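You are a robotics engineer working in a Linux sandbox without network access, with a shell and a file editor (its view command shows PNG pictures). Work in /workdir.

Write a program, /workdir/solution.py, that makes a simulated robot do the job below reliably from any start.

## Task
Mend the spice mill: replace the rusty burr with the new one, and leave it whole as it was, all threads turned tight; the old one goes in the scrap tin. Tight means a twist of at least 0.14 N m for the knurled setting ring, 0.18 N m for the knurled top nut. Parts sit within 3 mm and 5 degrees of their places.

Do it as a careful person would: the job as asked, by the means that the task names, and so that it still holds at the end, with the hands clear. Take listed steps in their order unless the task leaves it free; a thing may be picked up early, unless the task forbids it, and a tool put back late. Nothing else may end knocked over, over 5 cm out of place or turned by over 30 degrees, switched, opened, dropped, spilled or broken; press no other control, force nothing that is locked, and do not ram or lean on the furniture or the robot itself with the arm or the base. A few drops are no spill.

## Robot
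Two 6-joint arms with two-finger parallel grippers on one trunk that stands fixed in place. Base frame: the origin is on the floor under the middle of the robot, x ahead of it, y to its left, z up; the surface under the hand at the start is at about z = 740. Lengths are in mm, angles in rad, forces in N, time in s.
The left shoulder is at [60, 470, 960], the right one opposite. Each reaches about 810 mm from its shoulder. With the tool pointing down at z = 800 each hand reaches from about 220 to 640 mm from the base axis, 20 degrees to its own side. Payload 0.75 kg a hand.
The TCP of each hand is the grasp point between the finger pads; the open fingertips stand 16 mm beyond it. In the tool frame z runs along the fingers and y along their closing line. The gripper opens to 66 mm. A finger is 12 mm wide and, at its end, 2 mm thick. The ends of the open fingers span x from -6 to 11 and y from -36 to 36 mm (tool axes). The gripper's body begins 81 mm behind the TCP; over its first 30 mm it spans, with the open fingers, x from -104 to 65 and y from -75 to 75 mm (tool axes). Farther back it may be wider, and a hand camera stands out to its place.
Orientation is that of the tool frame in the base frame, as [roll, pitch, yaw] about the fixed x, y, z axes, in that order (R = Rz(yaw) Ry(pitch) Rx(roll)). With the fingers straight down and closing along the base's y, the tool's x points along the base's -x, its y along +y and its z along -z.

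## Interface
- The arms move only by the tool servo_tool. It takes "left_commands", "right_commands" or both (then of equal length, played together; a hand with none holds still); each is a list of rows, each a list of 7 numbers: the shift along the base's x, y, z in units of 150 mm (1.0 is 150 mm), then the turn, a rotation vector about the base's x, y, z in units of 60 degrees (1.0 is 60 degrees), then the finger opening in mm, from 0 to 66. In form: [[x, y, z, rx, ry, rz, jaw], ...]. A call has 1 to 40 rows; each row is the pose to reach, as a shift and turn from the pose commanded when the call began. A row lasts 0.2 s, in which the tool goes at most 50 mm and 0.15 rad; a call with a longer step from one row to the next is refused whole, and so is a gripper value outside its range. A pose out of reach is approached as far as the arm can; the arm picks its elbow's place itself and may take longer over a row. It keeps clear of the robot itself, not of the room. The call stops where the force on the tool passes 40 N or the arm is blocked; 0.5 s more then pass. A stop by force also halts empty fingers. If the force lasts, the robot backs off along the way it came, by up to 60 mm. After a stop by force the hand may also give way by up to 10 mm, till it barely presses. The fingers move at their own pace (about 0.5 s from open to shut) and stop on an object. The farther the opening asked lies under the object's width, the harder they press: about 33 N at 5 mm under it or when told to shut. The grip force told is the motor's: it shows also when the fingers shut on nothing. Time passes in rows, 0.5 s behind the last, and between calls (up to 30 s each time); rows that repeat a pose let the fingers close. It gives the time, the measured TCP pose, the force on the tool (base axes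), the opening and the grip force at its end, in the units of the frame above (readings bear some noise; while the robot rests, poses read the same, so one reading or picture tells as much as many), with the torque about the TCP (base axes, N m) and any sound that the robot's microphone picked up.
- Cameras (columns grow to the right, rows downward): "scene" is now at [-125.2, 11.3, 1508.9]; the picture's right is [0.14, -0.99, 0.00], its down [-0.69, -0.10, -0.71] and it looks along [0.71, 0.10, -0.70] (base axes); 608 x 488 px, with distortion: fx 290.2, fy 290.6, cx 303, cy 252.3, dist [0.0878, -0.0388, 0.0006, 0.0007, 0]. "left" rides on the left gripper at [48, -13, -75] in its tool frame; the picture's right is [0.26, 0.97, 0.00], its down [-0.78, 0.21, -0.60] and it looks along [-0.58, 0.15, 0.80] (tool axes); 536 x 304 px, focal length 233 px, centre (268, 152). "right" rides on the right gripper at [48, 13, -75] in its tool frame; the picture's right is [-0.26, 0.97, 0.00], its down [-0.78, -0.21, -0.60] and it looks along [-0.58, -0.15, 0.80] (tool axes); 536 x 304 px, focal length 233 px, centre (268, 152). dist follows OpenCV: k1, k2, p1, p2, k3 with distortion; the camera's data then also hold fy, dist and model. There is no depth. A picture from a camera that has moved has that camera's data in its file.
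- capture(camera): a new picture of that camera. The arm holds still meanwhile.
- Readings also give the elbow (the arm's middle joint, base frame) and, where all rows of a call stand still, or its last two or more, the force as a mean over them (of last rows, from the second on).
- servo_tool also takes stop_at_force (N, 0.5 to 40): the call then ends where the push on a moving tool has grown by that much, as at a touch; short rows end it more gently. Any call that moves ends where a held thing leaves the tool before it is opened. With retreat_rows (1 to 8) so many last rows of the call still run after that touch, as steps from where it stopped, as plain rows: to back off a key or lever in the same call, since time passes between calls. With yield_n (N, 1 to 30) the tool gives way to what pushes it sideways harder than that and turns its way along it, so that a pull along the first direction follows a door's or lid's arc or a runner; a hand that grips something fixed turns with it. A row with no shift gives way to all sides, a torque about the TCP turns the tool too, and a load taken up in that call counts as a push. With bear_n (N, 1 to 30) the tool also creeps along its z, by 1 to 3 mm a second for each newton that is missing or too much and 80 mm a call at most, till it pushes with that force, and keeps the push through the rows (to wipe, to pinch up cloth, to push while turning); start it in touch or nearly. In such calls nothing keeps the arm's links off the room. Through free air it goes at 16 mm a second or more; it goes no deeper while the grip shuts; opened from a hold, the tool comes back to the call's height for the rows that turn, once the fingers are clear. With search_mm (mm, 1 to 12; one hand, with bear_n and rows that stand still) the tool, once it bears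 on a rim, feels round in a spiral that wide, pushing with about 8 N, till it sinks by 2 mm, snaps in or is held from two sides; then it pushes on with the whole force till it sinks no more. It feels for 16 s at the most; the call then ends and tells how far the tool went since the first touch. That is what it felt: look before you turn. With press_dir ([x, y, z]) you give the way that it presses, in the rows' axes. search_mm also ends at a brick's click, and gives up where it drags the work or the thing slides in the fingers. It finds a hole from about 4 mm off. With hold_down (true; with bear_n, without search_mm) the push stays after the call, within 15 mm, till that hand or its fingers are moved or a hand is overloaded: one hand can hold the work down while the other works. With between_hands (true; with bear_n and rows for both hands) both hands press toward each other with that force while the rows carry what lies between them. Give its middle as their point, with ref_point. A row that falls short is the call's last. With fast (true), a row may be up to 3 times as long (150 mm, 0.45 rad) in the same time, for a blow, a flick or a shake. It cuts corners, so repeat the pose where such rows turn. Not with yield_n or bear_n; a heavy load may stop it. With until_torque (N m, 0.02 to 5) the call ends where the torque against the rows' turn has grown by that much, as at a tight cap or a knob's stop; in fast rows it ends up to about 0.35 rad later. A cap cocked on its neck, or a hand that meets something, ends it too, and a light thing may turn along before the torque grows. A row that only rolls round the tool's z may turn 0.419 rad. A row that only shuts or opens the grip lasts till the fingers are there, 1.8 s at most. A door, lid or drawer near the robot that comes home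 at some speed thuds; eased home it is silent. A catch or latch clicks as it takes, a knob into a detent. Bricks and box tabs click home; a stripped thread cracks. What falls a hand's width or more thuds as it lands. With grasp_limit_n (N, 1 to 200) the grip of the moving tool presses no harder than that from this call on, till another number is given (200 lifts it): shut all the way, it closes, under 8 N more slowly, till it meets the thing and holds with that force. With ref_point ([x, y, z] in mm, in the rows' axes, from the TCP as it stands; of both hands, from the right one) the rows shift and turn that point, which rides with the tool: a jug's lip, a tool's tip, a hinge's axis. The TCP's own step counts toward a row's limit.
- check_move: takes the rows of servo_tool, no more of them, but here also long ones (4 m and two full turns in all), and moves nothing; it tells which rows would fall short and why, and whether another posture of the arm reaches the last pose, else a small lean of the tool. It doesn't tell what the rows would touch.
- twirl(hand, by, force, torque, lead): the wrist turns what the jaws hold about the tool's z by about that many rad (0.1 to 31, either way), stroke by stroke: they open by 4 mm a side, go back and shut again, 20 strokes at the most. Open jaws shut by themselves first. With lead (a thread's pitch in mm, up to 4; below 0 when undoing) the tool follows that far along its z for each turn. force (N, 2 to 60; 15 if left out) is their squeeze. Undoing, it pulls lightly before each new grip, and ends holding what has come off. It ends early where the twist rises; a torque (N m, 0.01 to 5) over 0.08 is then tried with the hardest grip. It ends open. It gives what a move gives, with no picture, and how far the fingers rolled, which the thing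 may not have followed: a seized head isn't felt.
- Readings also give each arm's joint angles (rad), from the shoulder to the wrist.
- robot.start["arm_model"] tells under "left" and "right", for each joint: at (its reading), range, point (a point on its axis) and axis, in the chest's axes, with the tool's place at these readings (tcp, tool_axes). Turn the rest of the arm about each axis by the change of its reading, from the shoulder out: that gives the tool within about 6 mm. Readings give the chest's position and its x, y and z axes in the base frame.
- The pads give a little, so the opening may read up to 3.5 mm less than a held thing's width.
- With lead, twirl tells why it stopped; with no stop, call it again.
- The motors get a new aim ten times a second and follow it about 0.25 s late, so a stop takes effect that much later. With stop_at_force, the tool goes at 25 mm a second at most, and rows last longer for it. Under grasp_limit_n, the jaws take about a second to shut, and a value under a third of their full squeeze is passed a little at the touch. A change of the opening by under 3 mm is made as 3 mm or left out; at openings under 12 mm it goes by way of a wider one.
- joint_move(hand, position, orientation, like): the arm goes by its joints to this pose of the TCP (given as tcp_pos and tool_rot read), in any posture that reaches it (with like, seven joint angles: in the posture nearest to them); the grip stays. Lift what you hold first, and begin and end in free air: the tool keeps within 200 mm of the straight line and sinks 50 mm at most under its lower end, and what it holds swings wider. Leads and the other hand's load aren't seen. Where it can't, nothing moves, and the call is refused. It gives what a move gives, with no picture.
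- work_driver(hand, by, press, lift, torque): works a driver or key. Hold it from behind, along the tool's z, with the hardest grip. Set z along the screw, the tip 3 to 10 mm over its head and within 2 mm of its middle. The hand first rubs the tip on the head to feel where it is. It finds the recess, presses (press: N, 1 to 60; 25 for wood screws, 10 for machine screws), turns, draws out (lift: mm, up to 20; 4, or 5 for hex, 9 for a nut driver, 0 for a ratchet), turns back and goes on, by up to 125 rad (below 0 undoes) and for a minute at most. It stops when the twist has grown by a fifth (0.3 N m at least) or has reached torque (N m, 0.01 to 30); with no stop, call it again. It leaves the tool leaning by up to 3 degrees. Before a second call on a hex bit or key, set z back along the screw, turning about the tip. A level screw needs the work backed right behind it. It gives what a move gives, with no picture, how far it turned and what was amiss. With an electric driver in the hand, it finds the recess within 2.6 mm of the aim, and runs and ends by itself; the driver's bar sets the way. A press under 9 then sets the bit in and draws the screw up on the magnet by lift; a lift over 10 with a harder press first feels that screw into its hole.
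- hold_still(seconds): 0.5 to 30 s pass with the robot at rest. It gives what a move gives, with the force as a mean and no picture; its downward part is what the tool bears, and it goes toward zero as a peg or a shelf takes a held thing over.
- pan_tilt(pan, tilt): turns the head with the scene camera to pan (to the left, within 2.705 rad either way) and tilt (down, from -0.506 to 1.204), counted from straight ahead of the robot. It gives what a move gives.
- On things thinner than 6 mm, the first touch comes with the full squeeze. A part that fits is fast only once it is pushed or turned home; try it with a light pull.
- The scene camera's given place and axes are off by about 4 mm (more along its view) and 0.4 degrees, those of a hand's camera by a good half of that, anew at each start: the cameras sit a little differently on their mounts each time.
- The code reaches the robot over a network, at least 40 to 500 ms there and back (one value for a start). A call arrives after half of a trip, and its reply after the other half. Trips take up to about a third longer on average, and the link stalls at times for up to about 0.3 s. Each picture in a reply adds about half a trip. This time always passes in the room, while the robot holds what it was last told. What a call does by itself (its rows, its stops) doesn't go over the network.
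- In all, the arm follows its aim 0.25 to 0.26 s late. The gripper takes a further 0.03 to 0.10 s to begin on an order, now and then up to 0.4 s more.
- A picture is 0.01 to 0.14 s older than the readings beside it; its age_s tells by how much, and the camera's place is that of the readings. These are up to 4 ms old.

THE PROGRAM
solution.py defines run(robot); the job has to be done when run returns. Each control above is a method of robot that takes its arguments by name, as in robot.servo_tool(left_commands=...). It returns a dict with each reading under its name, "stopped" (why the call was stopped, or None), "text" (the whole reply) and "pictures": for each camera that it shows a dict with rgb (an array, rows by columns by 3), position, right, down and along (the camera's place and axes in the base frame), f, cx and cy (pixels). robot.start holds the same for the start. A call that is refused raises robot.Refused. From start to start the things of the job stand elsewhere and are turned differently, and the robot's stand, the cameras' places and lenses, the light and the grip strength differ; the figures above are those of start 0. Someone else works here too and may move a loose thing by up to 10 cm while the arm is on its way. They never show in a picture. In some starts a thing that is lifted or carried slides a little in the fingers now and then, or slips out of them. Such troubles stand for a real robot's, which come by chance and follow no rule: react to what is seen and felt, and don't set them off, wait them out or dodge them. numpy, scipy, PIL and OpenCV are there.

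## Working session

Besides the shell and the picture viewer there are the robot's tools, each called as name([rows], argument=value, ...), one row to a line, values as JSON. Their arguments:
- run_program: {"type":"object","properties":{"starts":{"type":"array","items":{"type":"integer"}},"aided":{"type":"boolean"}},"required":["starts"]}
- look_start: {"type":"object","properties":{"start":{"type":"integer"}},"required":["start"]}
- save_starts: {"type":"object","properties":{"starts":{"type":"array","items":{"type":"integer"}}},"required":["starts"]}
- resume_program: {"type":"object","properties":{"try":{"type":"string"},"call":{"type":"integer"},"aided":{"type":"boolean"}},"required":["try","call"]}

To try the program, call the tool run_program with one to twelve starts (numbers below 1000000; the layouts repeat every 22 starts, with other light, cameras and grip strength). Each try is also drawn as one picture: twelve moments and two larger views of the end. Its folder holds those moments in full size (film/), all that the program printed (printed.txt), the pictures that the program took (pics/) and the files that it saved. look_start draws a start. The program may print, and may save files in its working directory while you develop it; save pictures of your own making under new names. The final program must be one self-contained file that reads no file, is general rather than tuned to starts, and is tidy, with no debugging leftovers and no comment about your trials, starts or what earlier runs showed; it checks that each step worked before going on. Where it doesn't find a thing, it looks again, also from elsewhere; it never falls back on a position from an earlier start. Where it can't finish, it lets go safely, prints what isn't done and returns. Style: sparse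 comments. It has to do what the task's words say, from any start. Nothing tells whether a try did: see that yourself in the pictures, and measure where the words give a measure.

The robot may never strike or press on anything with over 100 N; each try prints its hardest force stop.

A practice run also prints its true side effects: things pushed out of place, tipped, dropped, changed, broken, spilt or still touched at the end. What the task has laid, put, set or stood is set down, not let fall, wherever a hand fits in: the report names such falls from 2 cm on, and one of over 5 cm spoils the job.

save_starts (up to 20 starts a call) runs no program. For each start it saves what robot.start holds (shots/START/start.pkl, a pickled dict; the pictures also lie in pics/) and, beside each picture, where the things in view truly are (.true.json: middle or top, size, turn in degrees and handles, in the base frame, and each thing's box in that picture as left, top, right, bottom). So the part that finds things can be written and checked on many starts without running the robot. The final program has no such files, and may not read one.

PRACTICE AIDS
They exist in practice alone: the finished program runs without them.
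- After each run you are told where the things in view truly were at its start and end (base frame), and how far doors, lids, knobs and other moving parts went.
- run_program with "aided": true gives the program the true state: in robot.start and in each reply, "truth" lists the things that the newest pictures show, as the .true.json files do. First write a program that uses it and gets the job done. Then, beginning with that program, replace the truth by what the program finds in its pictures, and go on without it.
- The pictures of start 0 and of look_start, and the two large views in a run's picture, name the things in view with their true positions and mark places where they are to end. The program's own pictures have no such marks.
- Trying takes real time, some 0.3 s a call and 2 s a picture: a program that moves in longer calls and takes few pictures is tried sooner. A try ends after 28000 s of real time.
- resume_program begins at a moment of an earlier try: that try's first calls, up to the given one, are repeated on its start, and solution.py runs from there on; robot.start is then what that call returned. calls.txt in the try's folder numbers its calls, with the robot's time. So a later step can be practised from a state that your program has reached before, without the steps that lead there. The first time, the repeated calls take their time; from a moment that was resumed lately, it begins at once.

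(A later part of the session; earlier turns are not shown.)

```bash
cd /workdir; wc -l src/*.py | tail -40; cat src/job.py
```

```text
    14 src/_t8.py
    20 src/_t9.py
    14 src/_u.py
    11 src/_v.py
     8 src/_v2.py
    22 src/_w1.py
    39 src/_w2.py
    12 src/_w3.py
    23 src/_w4.py
    31 src/_w5.py
    17 src/_w6.py
    12 src/_y1.py
     8 src/_y2.py
    24 src/_y3.py
    25 src/_y4.py
     8 src/_y5.py
    19 src/_y6.py
    16 src/_y7.py
    19 src/_z1.py
   366 src/arm.py
   336 src/bench.py
    19 src/build.py
    28 src/devkit.py
   176 src/devtail.py
    35 src/exp1.py
    17 src/exp2.py
   102 src/geometry.py
   608 src/job.py
    57 src/lab1.py
    41 src/lab2.py
    40 src/lab3.py
     3 src/p041.py
    14 src/replay.py
     5 src/sub.py
    12 src/test_scene.py
   127 src/things.py
    21 src/vf.py
   328 src/vision.py
     7 src/vp.py
  3863 total
from bench import *

STROKE, EASE, SPARE_TWIST, ATTEMPTS = 2.7, 1.9, 0.13, 8
PINCH, BACK_OFF = np.array([4, 0, 11]), pose((0, 0, -55))


class Job(Bench):
    def __init__(self, robot):
        super().__init__(robot)
        self.done, self.fallen, self.lost, self.tried, self.doubts = set(), set(), [], [], Counter()

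    def steps(self):
        """Each step, as a method with its arguments, and what it is for."""
        return {(self.overview,): 'find the mill and the tin',
                (self.find_spare,): 'find the new burr',
                (self.measure_mill,): 'measure the mill',
                **{(self.take_off, part): f'take off the {part.name}' for part in (*ON_TOP[::-1], OLD_BURR)},
                (self.scrap,): 'put the rusty burr in the scrap tin',
                (self.fetch,): 'fetch the new burr',
                **{(self.put_on, part): f'fit the {part.name}' for part in (NEW_BURR, HOPPER)},
                (self.align_hopper,): 'set the hopper straight',
                **{(self.put_on, part): f'fit the {part.name}' for part in ON_TOP[1:]},
                (self.align_crank,): 'set the crank straight'}

    def overview(self):
        for arm in self.link.arms:
            arm.anchor()
        self.first = next(self.head_pictures())
        self.scene_search(MILL)
        self.scene_search(TIN)

    def find_spare(self):
        arm = self.right
        arm.forget()
        self.places.pop(self.as_it_lies(NEW_BURR), None)
        self.scene_search(TRAY)
        self.locate(arm, TRAY, ROUND_VIEWS, swing=0.15)
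        self.note(NEW_BURR, self.places[TRAY])
        self.locate(arm, NEW_BURR, CLOSE_VIEWS)
        self.touch(arm, self.places[NEW_BURR][:3, 3], OPEN)

    def measure_mill(self):
        arm = self.left
        arm.forget()
        self.locate(arm, MILL, ROUND_VIEWS, swing=1.1)
        for room, part, arms in (HANDOVER, OLD_BURR, self.link.arms), (PARKING, HOPPER, [arm]):
            self.places.pop(room, None)
            for spot in self.free_spots(part, arms)[:1]:
                self.places[room] = spot
        self.touch(arm, self.on_mill(MILL.height)[:3, 3], 0)
        self.locate(arm, MILL, CLOSE_VIEWS, drift=3)
        self.read_lettering()

    def touch(self, arm, point, jaw):
        """Touches a surface of known height with the fingertips, to learn how far they are from the camera."""
        tip = np.array([4, 0, FINGERTIP])
        above = arm.stance(point + (0, 0, 14), 0, 0, tip)
        arm.travel(above, point[2] + 50, jaw)
        arm.settle(above, tip, across=1.5, along=4)
        if not arm.lower(arm.raised(above, -12), 18) or abs(apply(arm.tool, tip)[2] - point[2]) > 11:
            raise Trouble('the fingertips did not touch where they should')
        arm.learn_height(tip, point[2])
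        arm.go(arm.raised(above, 35), 80, OPEN)

    # Gripping and letting go

    def rolls_for(self, arm, part, *places):
        """The wrist's rolls for gripping a part at the first place and holding it at the others, best first."""
        if not part.period:
            return [STROKE, 1.4, 0, -1.4, -STROKE] if part.pitch else [0, 0.5, -0.5, 1, -1, 1.4, -1.4]
        rolls = [[wrap(yaw_of(T) + flip - arm.bearing(T[:3, 3])) for T in places] for flip in (0, np.pi)]
        return [first for first, *_ in sorted(rolls, key=lambda some: np.abs(some).max())]

    def lean_for(self, arm, part):
        """The hand leans when it takes a part as it will where the part is to go."""
        if arm is self.left:
            return part.lean
        return arm.lean_of(arm.stance(self.places[TIN][:3, 3] + (0, 0, 40), FAR_LEAN)) if part is OLD_BURR else FAR_LEAN

    def gripping(self, arm, part, place, roll):
        pads = (1 if part.pitch else 2.5, 0, 10)
        return arm.stance(apply(place, (0, 0, part.grip - 10)), self.lean_for(arm, part), roll, pads, part.lean > 0)

    def holding(self, arm, place, roll=None):
        """The stance that holds the part upright at the place, turned like it unless it is round or a roll is given."""
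        mouth, held = (0, 0, arm.held.bore), arm.tool @ arm.grip
        if roll is None:
            turn = yaw_of(place) - arm.bearing(place[:3, 3]) - yaw_of(held) + arm.bearing(held[:3, 3])
            roll = wrap(arm.roll_of(arm.tool) + turn) if arm.held.period else arm.spin
        return arm.stance(apply(place, mouth), arm.lean, roll, apply(arm.grip, mouth), arm.held.lean > 0)

    def shut_on(self, arm, part, place, goal):
        """Grips the part, trying higher if the fingers meet something wider and lower if they miss it."""
        arm.go(goal, 30)
        for _ in range(3):
            arm.settle(goal, (0, 0, 10))
            if norm(gap(arm.tool, arm.forward(goal))[:3]) > (14 if part is HOPPER else 7):
                raise Trouble(f'the fingers did not get round the {part.name}')
            if part not in self.mounted and part.grip < FINGERTIP + 5:  # a low part is taken with the tips on the table
                touched = arm.lower(arm.raised(goal, -3), 11)
                floor = apply(arm.tool, (4, 0, FINGERTIP))[2] - place[2, 3]
                if not touched or floor > 7:
                    raise Trouble(f'the fingertips did not meet the table at the {part.name}')
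                place = moved(place, dz=floor)
            arm.relax(jaw=0)
            excess = arm.reading('opening') - part.width
            if abs(excess) < 1.7:
                return arm.hold(part, place, arm.lean_of(goal))
            arm.relax(part.width + SLACK)
            goal = arm.raised(goal, 3 * np.sign(excess))
        raise Trouble(f'the fingers missed the {part.name}')

    def handy(self, arm, part, place):
        """The roll with which the arm can take the part if it stands there, or None."""
        for roll in () if place is None else self.rolls_for(arm, part, place, self.places[MILL]):
            with suppress(Trouble):
                goal = self.gripping(arm, part, place, roll)
                if arm.lean_of(goal) < 2 * self.lean_for(arm, part) + 0.03 and self.has_room([arm.forward(goal)], part):
                    return roll

    def handy_first(self, spots, arm, part):
        return sorted(spots, key=lambda spot: self.handy(arm, part, spot) is None)

    def pick(self, arm, part):
        for _ in range(5):
            if (roll := self.handy(arm, part, self.places.get(part))) is None:
                self.shift(self.as_it_lies(part), arm)
                continue
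            self.locate(arm, part, ((0.1, roll, 200), (0.1, roll, 45)), drift=8, swing=0.08)
            if (roll := self.handy(arm, part, self.places[part])) is not None:
                goal = self.gripping(arm, part, self.places[part], roll)
                self.approach(arm, arm.raised(goal, 6), part, part.width + SLACK)
                self.shut_on(arm, part, self.places[part], goal)
                return arm.rise()
        raise Trouble(f'the {part.name} lies badly')

    def can_set_down(self, arm, place, roll, margin):
        with suppress(Trouble):
            goal = self.holding(arm, place, roll)
            return abs(arm.lean_of(goal) - arm.lean) < 0.21 and self.has_room([arm.forward(goal)], margin=margin)

    def set_down(self, arm, place, roll):
        part, arm.spin = arm.held, roll
        arm.travel(self.holding(arm, moved(place, dz=22)))
        self.check_grip(arm, arm.look())
        if not arm.lower(self.holding(arm, moved(place, dz=-2)), 16) or abs(self.height(arm) + TABLE - place[2, 3]) > 10:
            raise Trouble(f'the {part.name} did not come to rest where it should')
        self.note(part, arm.tool @ arm.grip)
        arm.let_go()
        self.locate(arm, part, ((arm.lean, arm.roll_of(arm.tool), 45),), drift=3, swing=0.05)

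    def lay_aside(self, arm):
        part, T = arm.held, arm.tool @ arm.grip
        self.places.pop({HOPPER: PARKING, OLD_BURR: HANDOVER}.get(part), None)
        if taker := {OLD_BURR: self.right, NEW_BURR: self.left}.get(part):
            spots = self.handy_first(self.free_spots(part, self.link.arms), taker, part)
        else:
            spots = self.free_spots(part, [arm], yaw_of(T) - arm.bearing(T[:3, 3]))
        rolls = [arm.spin] if part.period else [arm.spin] + self.rolls_for(arm, part)
        for margin, spot, roll in product((20, 13, 5), spots, rolls):
            if self.can_set_down(arm, spot, roll, margin):
                return self.set_down(arm, spot, roll)
        for room in HANDOVER, PARKING:
            self.places.pop(room, None)
        raise Trouble(f'there is no room for the {part.name}')

    # Parts that lie badly

    def can_pinch(self, arm, thing, tool):
        way = [tool] + [moved(tool @ BACK_OFF, dz=dz) for dz in (0, 50, 100, 150)]
        tips = apply(tool, [(4, side * (thing.width + SLACK) / 2, FINGERTIP) for side in (-1, 1)])
        return tips[:, 2].min() > TABLE and self.has_room(way, thing) and all(arm.reach(T) is not None for T in way[:2])

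    def takes(self, arm, thing, rough):
        """For each angle, the cost and pose of the best pinch at the part's waist, or roughly at its middle."""
        (x, y, z), at = ((0, 0, thing.height / 2), HERE) if rough else (thing.waist, thing.at)
        for angle in np.arange(-3.15, 3.1, 0.15):
            options = []
            for spin in np.arange(48) * np.pi / 24:
                pinch = upright(x, 0, z, spin) @ pose((0, y, 0), rot((0, angle, 0)) @ DOWN)
                tool = self.places[thing] @ at @ pinch @ pose(-PINCH)
                repeats = sum(norm(gap(tool, tried) * (1, 1, 1, 60, 60, 60)) < 20 for tried in self.tried)
                across = 0.5 * abs(np.sin(spin)) * bool(thing.period and not thing.tipped)
                if tool[2, 2] < -0.55:
                    options.append((np.arccos(-tool[2, 2]) + 3 * abs(tool[2, 1]) + across + 2 * repeats, tool))
            yield from islice((option for option in by_cost(options) if self.can_pinch(arm, thing, option[1])), 1)

    def plans(self, arm, thing, taker, takes):
        """Ways to put the part down, best first: nearly upright, or else in the open with its top toward the arm."""
        part, lie, plans = thing.family[0], self.places[thing] @ thing.at, []
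        self.link.call('pan_tilt', pan=0.05, tilt=0.85)
        roomy = self.free_spots(replace(part, middle=0), [arm], room_wanted=120)[:10:2]
        handy = self.handy_first(self.free_spots(replace(part, middle=0), [arm, taker]), taker, part)[:3]
        for (cost, take), yaw, pitch in product(takes, np.arange(8) * np.pi / 4, np.linspace(-0.9, 0.9, 13)):
            put = pose(R=rot((0, 0, yaw)) @ rot((0, pitch, 0)) @ DOWN)
            T = put @ inv(take) @ lie
            X = apply(T, part.shape.corners)
            foot = np.r_[(X.min(0) + X.max(0))[:2] / 2, X[:, 2].min()]
            for member in part.family:
                miss = abs(tilt_of(T) - member.tipped)
                if miss < member.steady:
                    for rank, spot in enumerate(roomy if member.tipped else handy + roomy):
                        away = T[:3, 2] @ unit((spot[:3, 3] - arm.points[0]) * (1, 1, 0)) * bool(member.tipped)
                        plans.append((cost + abs(pitch) + 5 * member.tipped + 4 * miss + away + rank / 10, take,
                                      moved(put, *spot[:3, 3] - foot)))
        return ((take, put) for _, take, put in by_cost(plans) if self.can_pinch(arm, thing, put))

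    def shift(self, thing, taker):
        """Moves a part to where the taker can get at it, and turns it toward upright."""
        arms = sorted(self.link.arms, key=lambda arm: arm.distance(self.places[thing][:3, 3]) + 120 * (arm is not taker))
        self.rest(*arms)
        for rough, arm in product([False, True] if 2 * thing.radius < OPEN else [False], arms):
            takes = list(self.takes(arm, thing, rough))
            if takes and (plan := next(self.plans(arm, thing, taker, takes), None)):
                self.carry(arm, thing, *plan, OPEN if rough else thing.width + SLACK + 4)
                return self.search(thing)
        self.search(thing)
        raise Trouble(f'the hand cannot get at the {thing.name}')

    def carry(self, arm, thing, take, put, jaw):
        self.tried.append(take)
        back = inv(self.places[thing])
        arm.travel(arm.reach(take @ BACK_OFF), jaw=jaw)
        self.glance(arm, thing, arm.look(), drift=5, swing=0.06)
        take = self.places[thing] @ back @ take
        goal = arm.inverse(take, arm.q)
        if not arm.meets(arm.inverse(take @ pose((0, 0, -8)), arm.q), 40):
            arm.go(goal, 30)
            arm.settle(goal, PINCH)
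            arm.relax(jaw=0)
            if arm.reading('opening') > 1:
                arm.hold(thing, self.places[thing], None)
            else:
                arm.relax(jaw)
        arm.go(arm.inverse(take @ BACK_OFF, arm.q), 80)
        if arm.held:
            goal = arm.raised(arm.reach(put), 14)
            arm.travel(goal)
            arm.lower(goal, 35)
            self.note(thing, arm.tool @ arm.grip)
            arm.let_go()
            arm.go(arm.inverse(arm.tool @ BACK_OFF, arm.q), 80)

    # Taking the mill apart

    def on_mill(self, height):
        return moved(self.places[MILL], dz=height)

    def height(self, arm):
        return (arm.tool @ arm.grip)[2, 3] - TABLE

    def place_of(self, part):
        return self.places[MILL] @ self.mounted[part]

    def close_in(self, part, roll):
        """From just above the part, sees whether the mill has slid, and grips."""
        arm = self.left
        self.glance(arm, MILL, arm.look())
        self.shut_on(arm, part, self.place_of(part), self.gripping(arm, part, self.place_of(part), roll))

    def grasp_on_mill(self, part, roll=None):
        arm = self.left
        roll = self.rolls_for(arm, part, self.place_of(part))[0] if roll is None else roll
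        arm.travel(arm.raised(self.gripping(arm, part, self.place_of(part), roll), 12), jaw=part.width + SLACK)
        self.close_in(part, roll)

    def regrip(self, part, roll):
        arm = self.left
        arm.let_go()
        arm.go(arm.raised(arm.q, 12), 60)
        arm.roll(roll)
        self.close_in(part, roll)

    def wound(self, part, angle):
        """Records that the part was turned on its thread by this angle; tells whether it is at the top."""
        top = part.seat + part.thread
        height = np.clip(self.mounted[part][2, 3] + part.pitch * angle / 2 / np.pi, part.seat, top)
        self.mounted[part] = upright(0, 0, height)
        return height == top

    def is_on_thread(self, part):
        return part in self.mounted and part.pitch and self.mounted[part][2, 3] < part.seat + part.thread

    def comes_loose(self):
        """Pulls lightly at the held part, and lets up if it stays."""
        arm = self.left
        z = arm.tool[2, 3]
        for pull in 7, 11, 15, 19:
            arm.go(arm.raised(arm.q, z + pull - arm.tool[2, 3]), 20)
            if arm.tool[2, 3] > z + 4:
                return True
            if arm.reading('ft_force')[2] < -9:
                break
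        arm.relax()
        return False

    def unscrew(self, part):
        self.grasp_on_mill(part, -STROKE)
        if not self.is_on_thread(part) and self.comes_loose():
            return
        self.left.press()
        for _ in range(16):
            self.left.roll(STROKE)
            if self.wound(part, 2 * STROKE) and self.comes_loose():
                return
            self.regrip(part, -STROKE)
        raise Trouble(f'the {part.name} does not come loose')

    def lift_off(self):
        arm = self.left
        arm.go(self.holding(arm, self.on_mill(TIP - arm.held.bore + 10), arm.spin), 70)
        del self.mounted[arm.held]
        arm.rise()

    def take_off(self, lowest):
        """Takes the part off the mill, after whatever is above it."""
        for part in [part for part in reversed(self.mounted) if part.seat >= lowest.seat]:
            self.done.discard((self.put_on, part))
            self.inspect()
            if part.pitch:
                self.unscrew(part)
            else:
                self.grasp_on_mill(part)
            self.lift_off()
            self.lay_aside(self.left)

    # The burrs

    def is_scrapped(self):
        return self.lies_in(self.places[self.as_it_lies(OLD_BURR)], TIN, 10)

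    def scrap(self):
        arm = self.right
        self.scene_search(TIN)
        self.locate(arm, TIN, ((FAR_LEAN, 0, 190), (FAR_LEAN, 0, 90)), drift=10, swing=0.15)
        if OLD_BURR in self.fallen or not self.is_scrapped():
            self.fallen.discard(OLD_BURR)
            self.pick(arm, OLD_BURR)
            self.set_down(arm, moved(self.places[TIN], dz=FLOOR), 0)
            self.locate(arm, TIN, ((FAR_LEAN, 0, 90),), drift=4, swing=0.05)
        if not self.is_scrapped():
            raise Trouble('the rusty burr is not in the tin')

    def fetch(self):
        place = self.places.get(NEW_BURR)
        if self.handy(self.left, NEW_BURR, place) is None or self.lies_in(place, TRAY):
            self.locate(self.right, TRAY, ((0.25, 0, 170),), drift=6, swing=0.05)
            self.pick(self.right, NEW_BURR)
            self.lay_aside(self.right)
        self.inspect()

    # Putting the mill together

    def over_spindle(self, height):
        part = self.left.held
        return self.holding(self.left, self.on_mill(height), None if part.period else self.rolls_for(self.left, part)[0])

    def line_up(self, part):
        """Brings the held part's bore just over the spindle's tip."""
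        arm, entry = self.left, TIP - part.bore
        arm.travel(self.over_spindle(entry + 30))
        pic = arm.look()
        if not self.check_grip(arm, pic):
            raise Trouble(f'the {part.name} has slid in the fingers')
        if not self.glance(arm, MILL, pic, drift=2, swing=0.004):
            self.locate(arm, MILL, CLOSE_VIEWS, drift=3)
            arm.travel(self.over_spindle(entry + 30))
        arm.go(self.over_spindle(entry + 6), 60)
        arm.settle(self.over_spindle(entry + 6), apply(arm.grip, (0, 0, part.bore)), across=0.8, along=2.5)

    def feel(self):
        """Lets the arm feel for the hole; tells whether the part sank."""
        arm, before = self.left, self.height(self.left)
        arm.send([arm.aim] * 3, bear_n=6, search_mm=4, press_dir=[0, 0, -1])
        return self.height(arm) < before - 1.5

    def slide_down(self, part):
        """Lowers the part past the spindle's steps, till it is pressed lightly on its seat or its thread."""
        arm, rest = self.left, part.seat + part.thread
        self.mounted[part] = upright(0, 0, rest)
        past = [step - part.bore - 7 for step in (TIP, SHOULDER, *range(FLATS, 0, -14)) if step - part.bore - 7 > rest]
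        for height in past + [rest - 3, rest - 6, rest - 9, rest - 9]:
            if height < self.height(arm) and arm.meets(self.over_spindle(height), 20 if height > 100 else 40):
                if self.height(arm) < rest + 2:
                    return
                if not self.feel():
                    break
        if abs(self.height(arm) - rest) > 4.5:
            raise Trouble(f'the {part.name} does not go down the spindle')
        arm.press()

    def catch_thread(self, part):
        arm = self.left
        for _ in range(2):
            arm.roll(-STROKE, 0.3)
            if not self.comes_loose():
                return self.wound(part, -2 * STROKE)
            arm.roll(STROKE)
            arm.lower(self.over_spindle(part.seat + part.thread), 8)
            self.feel()
            arm.press()
        raise Trouble(f'the {part.name} does not catch its thread')

    def tighten(self, wanted, friction):
        """Turns on in small steps, bearing down so that the mill does not spin; gives the twist that was reached."""
        arm, twists = self.left, np.zeros(1)
        for _ in range(11):
            if arm.reading('ft_force')[2] < 4:
                arm.press()
            arm.roll(arm.aim[5] - 0.11)
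            twists = np.r_[twists, arm.reading('torque')[2] - friction]
            slipping = twists[-1] < twists.max() - 0.09 or sum(twists > 0.11) > 7
            if slipping or twists[-2:].mean() > wanted:
                break
        return np.sort(twists)[-2:].mean()

    def screw_down(self, part):
        arm, free, stopped, reached, margin = self.left, [], False, 0, 0.09
        for _ in range(24):
            if arm.q[5] < -1.5 or reached > 0.11:
                self.regrip(part, STROKE)
            before = arm.q[5]
            if stopped:
                reached = self.tighten(part.torque + SPARE_TWIST, np.clip(np.mean(free or [0.07]), 0.04, 0.1))
                stopped = reached > 0.11
            elif arm.roll(-STROKE, 0.3, until_torque=0.1):
                free.append(float(arm.reading('torque')[2]))
            else:
                stopped = True
            self.wound(part, arm.q[5] - before)
            if reached > part.torque + margin:
                if self.mounted[part][2, 3] > part.seat + 2.5:
                    raise Trouble(f'the {part.name} jams on its thread')
                self.mounted[part] = upright(0, 0, part.seat)
                return
            if reached > 0.11:
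                margin = max(margin - 0.02, 0.03)
        raise Trouble(f'the {part.name} does not get tight')

    def redo(self, step, fault):
        """Has a step done again, though not over and over."""
        self.doubts[step] += 1
        if self.doubts[step] < 4:
            self.done.discard(step)
            raise Trouble(fault)
        print(f'Left as it is: {fault}.')

    def put_on(self, part):
        arm = self.left
        self.take_off(part)
        self.pick(arm, part)
        self.line_up(part)
        self.slide_down(part)
        if part.pitch:
            self.catch_thread(part)
            self.screw_down(part)
        arm.let_go()
        pics = self.inspect()
        if part in (HOPPER, RING, NUT):
            likeness, _ = self.measure(part, pics, self.mounted[part], (0.5, 0.5, 1.5, 0.02, 0.02, 0.05))
            if likeness < 0.3:
                self.redo((self.put_on, part), f'the {part.name} does not seem to be seated')
        if part is RING:
            self.check_hopper()

    def check_hopper(self):
        if abs(yaw_of(self.mounted[HOPPER])) > 0.07:
            self.redo((self.align_hopper,), 'the hopper seems to be turned')

    def align_hopper(self):
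        arm = self.left
        self.take_off(RING)
        for _ in range(4):
            self.inspect()
            if abs(yaw_of(self.mounted[HOPPER])) < 0.04:
                return
            self.grasp_on_mill(HOPPER)
            arm.go(arm.q - np.r_[[0] * 5, yaw_of(inv(self.places[MILL]) @ arm.tool @ arm.grip)])
            arm.let_go()

    def ease_nut(self):
        """Frees the crank, which would else take the ring round with it."""
        arm = self.left
        self.grasp_on_mill(NUT, -STROKE)
        self.wound(NUT, EASE)
        arm.press()
        arm.roll(EASE - STROKE)
        if arm.reading('torque')[2] < -0.16:
            raise Trouble('the top nut still clamps the crank')
        arm.let_go()

    def align_crank(self):
        """The nut drags the crank round by its play: eases the nut, sets the crank right and tightens the nut again."""
        arm, aim = self.left, 0.0
        for tolerance, gain in (0.04, 0), (0.045, 0.4), (0.055, 0.4), (0.06, None):
            self.inspect()
            turn = yaw_of(self.mounted[CRANK])
            if self.clamped and abs(turn) < tolerance:
                return self.check_hopper()
            if gain is None:
                return self.redo((self.align_crank,), 'the crank seems to be askew')
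            aim = np.clip(aim - gain * turn, -0.07, 0.07)
            self.ease_nut()
            knob = self.on_mill(CRANK.seat) @ upright(0, 0, 0, aim) @ pose((-80, 0, 24))
            goal = arm.stance(knob[:3, 3], 0, self.rolls_for(arm, CRANK, knob)[0], (2.5, 0, 10))
            arm.travel(goal, jaw=56)
            arm.settle(goal, (0, 0, 10))
            arm.relax(jaw=0)
            arm.relax(jaw=56)
            self.grasp_on_mill(NUT, STROKE)
            self.screw_down(NUT)
            arm.let_go()

    # When a step fails

    def feel_for(self, part, height):
        """Tells by shutting the fingers whether the part is on the spindle at this height."""
        arm = self.left
        goal = self.gripping(arm, part, self.on_mill(height), 0)
        arm.travel(arm.raised(goal, 12), jaw=OPEN)
        arm.go(goal, 30)
        arm.settle(goal, (0, 0, 10))
        arm.relax(jaw=0)
        width = arm.reading('opening')
        arm.relax(OPEN)
        return abs(width - part.width) < 3

    def find_on_spindle(self, part):
        """Looks for the part on the spindle, and feels for a round one, whose metal may not stand out there."""
        pics, rest = [self.view(self.left, MILL, self.places[MILL], *view) for view in CLOSE_VIEWS], part.seat + part.thread
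        heights = [rest] + [step - part.bore for step in (FLATS, SHOULDER) if step - part.bore > rest]
        poses = [self.best_turn(part, pics, height, part.period / 2) for height in heights]
        alike, height, yaw = max((*self.measure(part, pics, T, (0.5, 0.5, 4, 0.05, 0.05, 0.1)), yaw_of(T)) for T in poses)
        if alike > 0.4:
            self.mounted[part] = upright(0, 0, max(height, rest), yaw)
        elif not part.period and self.feel_for(part, rest):
            self.mounted[part] = upright(0, 0, rest)
        return part in self.mounted

    def find(self, part):
        """Looks for a part that fell: on the spindle, on the table, and else in the hopper, by lifting that off."""
        thing = self.as_it_lies(part)
        distance = apart(self.places[thing], self.places[MILL])
        if distance < 60 and self.find_on_spindle(part):
            return
        with suppress(Unseen):
            return self.search(thing)
        if distance < 130 and part.seat > HOPPER.seat and self.mounted:
            self.done.discard((self.align_hopper,))
            self.take_off(next(iter(self.mounted)))
            with suppress(Unseen):
                self.search(thing)

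    def free_hand(self, arm):
        """Sets down what the hand holds, or leaves it on the mill, and goes up."""
        part = None if self.is_on_thread(arm.held) else arm.held
        if part and (arm.has_dropped() or arm.lean is None):
            if not arm.has_dropped():
                arm.lower(arm.q, 250)
            self.mounted.pop(part, None)
            self.note(part, arm.tool @ arm.grip)
            self.lost.append(part.family[0])
            self.fallen.add(part.family[0])
        elif part and (part not in self.mounted or self.comes_loose()):
            if part in self.mounted:
                self.lift_off()
            self.lay_aside(arm)
        arm.let_go()
        arm.rise()

    def recover(self):
        for arm in self.link.arms:
            self.free_hand(arm)
            arm.anchor()
        while self.lost:
            self.find(self.lost[-1])
            self.lost.pop()

    def attempt(self, step, name):
        try:
            step[0](*step[1:])
        except Exception as trouble:
            print(f'Trying to {name}: {trouble}.')
            return False
        self.done.add(step)
        return True

    def withdraw(self):
        for arm in self.link.arms:
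            with suppress(Exception):
                self.free_hand(arm)
            with suppress(Exception):
                if arm.held and not arm.has_dropped():
                    arm.lower(arm.q, 250)
                arm.let_go()
                self.rest(arm)

    def work(self):
        steps, failures, worked = self.steps(), Counter(), True
        while (left := [step for step in steps if step not in self.done]) and failures[left[0]] < ATTEMPTS:
            worked = self.attempt(left[0] if worked else (self.recover,), steps[left[0]])
            failures[left[0]] += not worked
        self.withdraw()
        print('Not done: ' + '; '.join(steps[step] for step in left) + '.' if left else 'The mill is mended.')


def run(robot):
    Job(robot).work()
```

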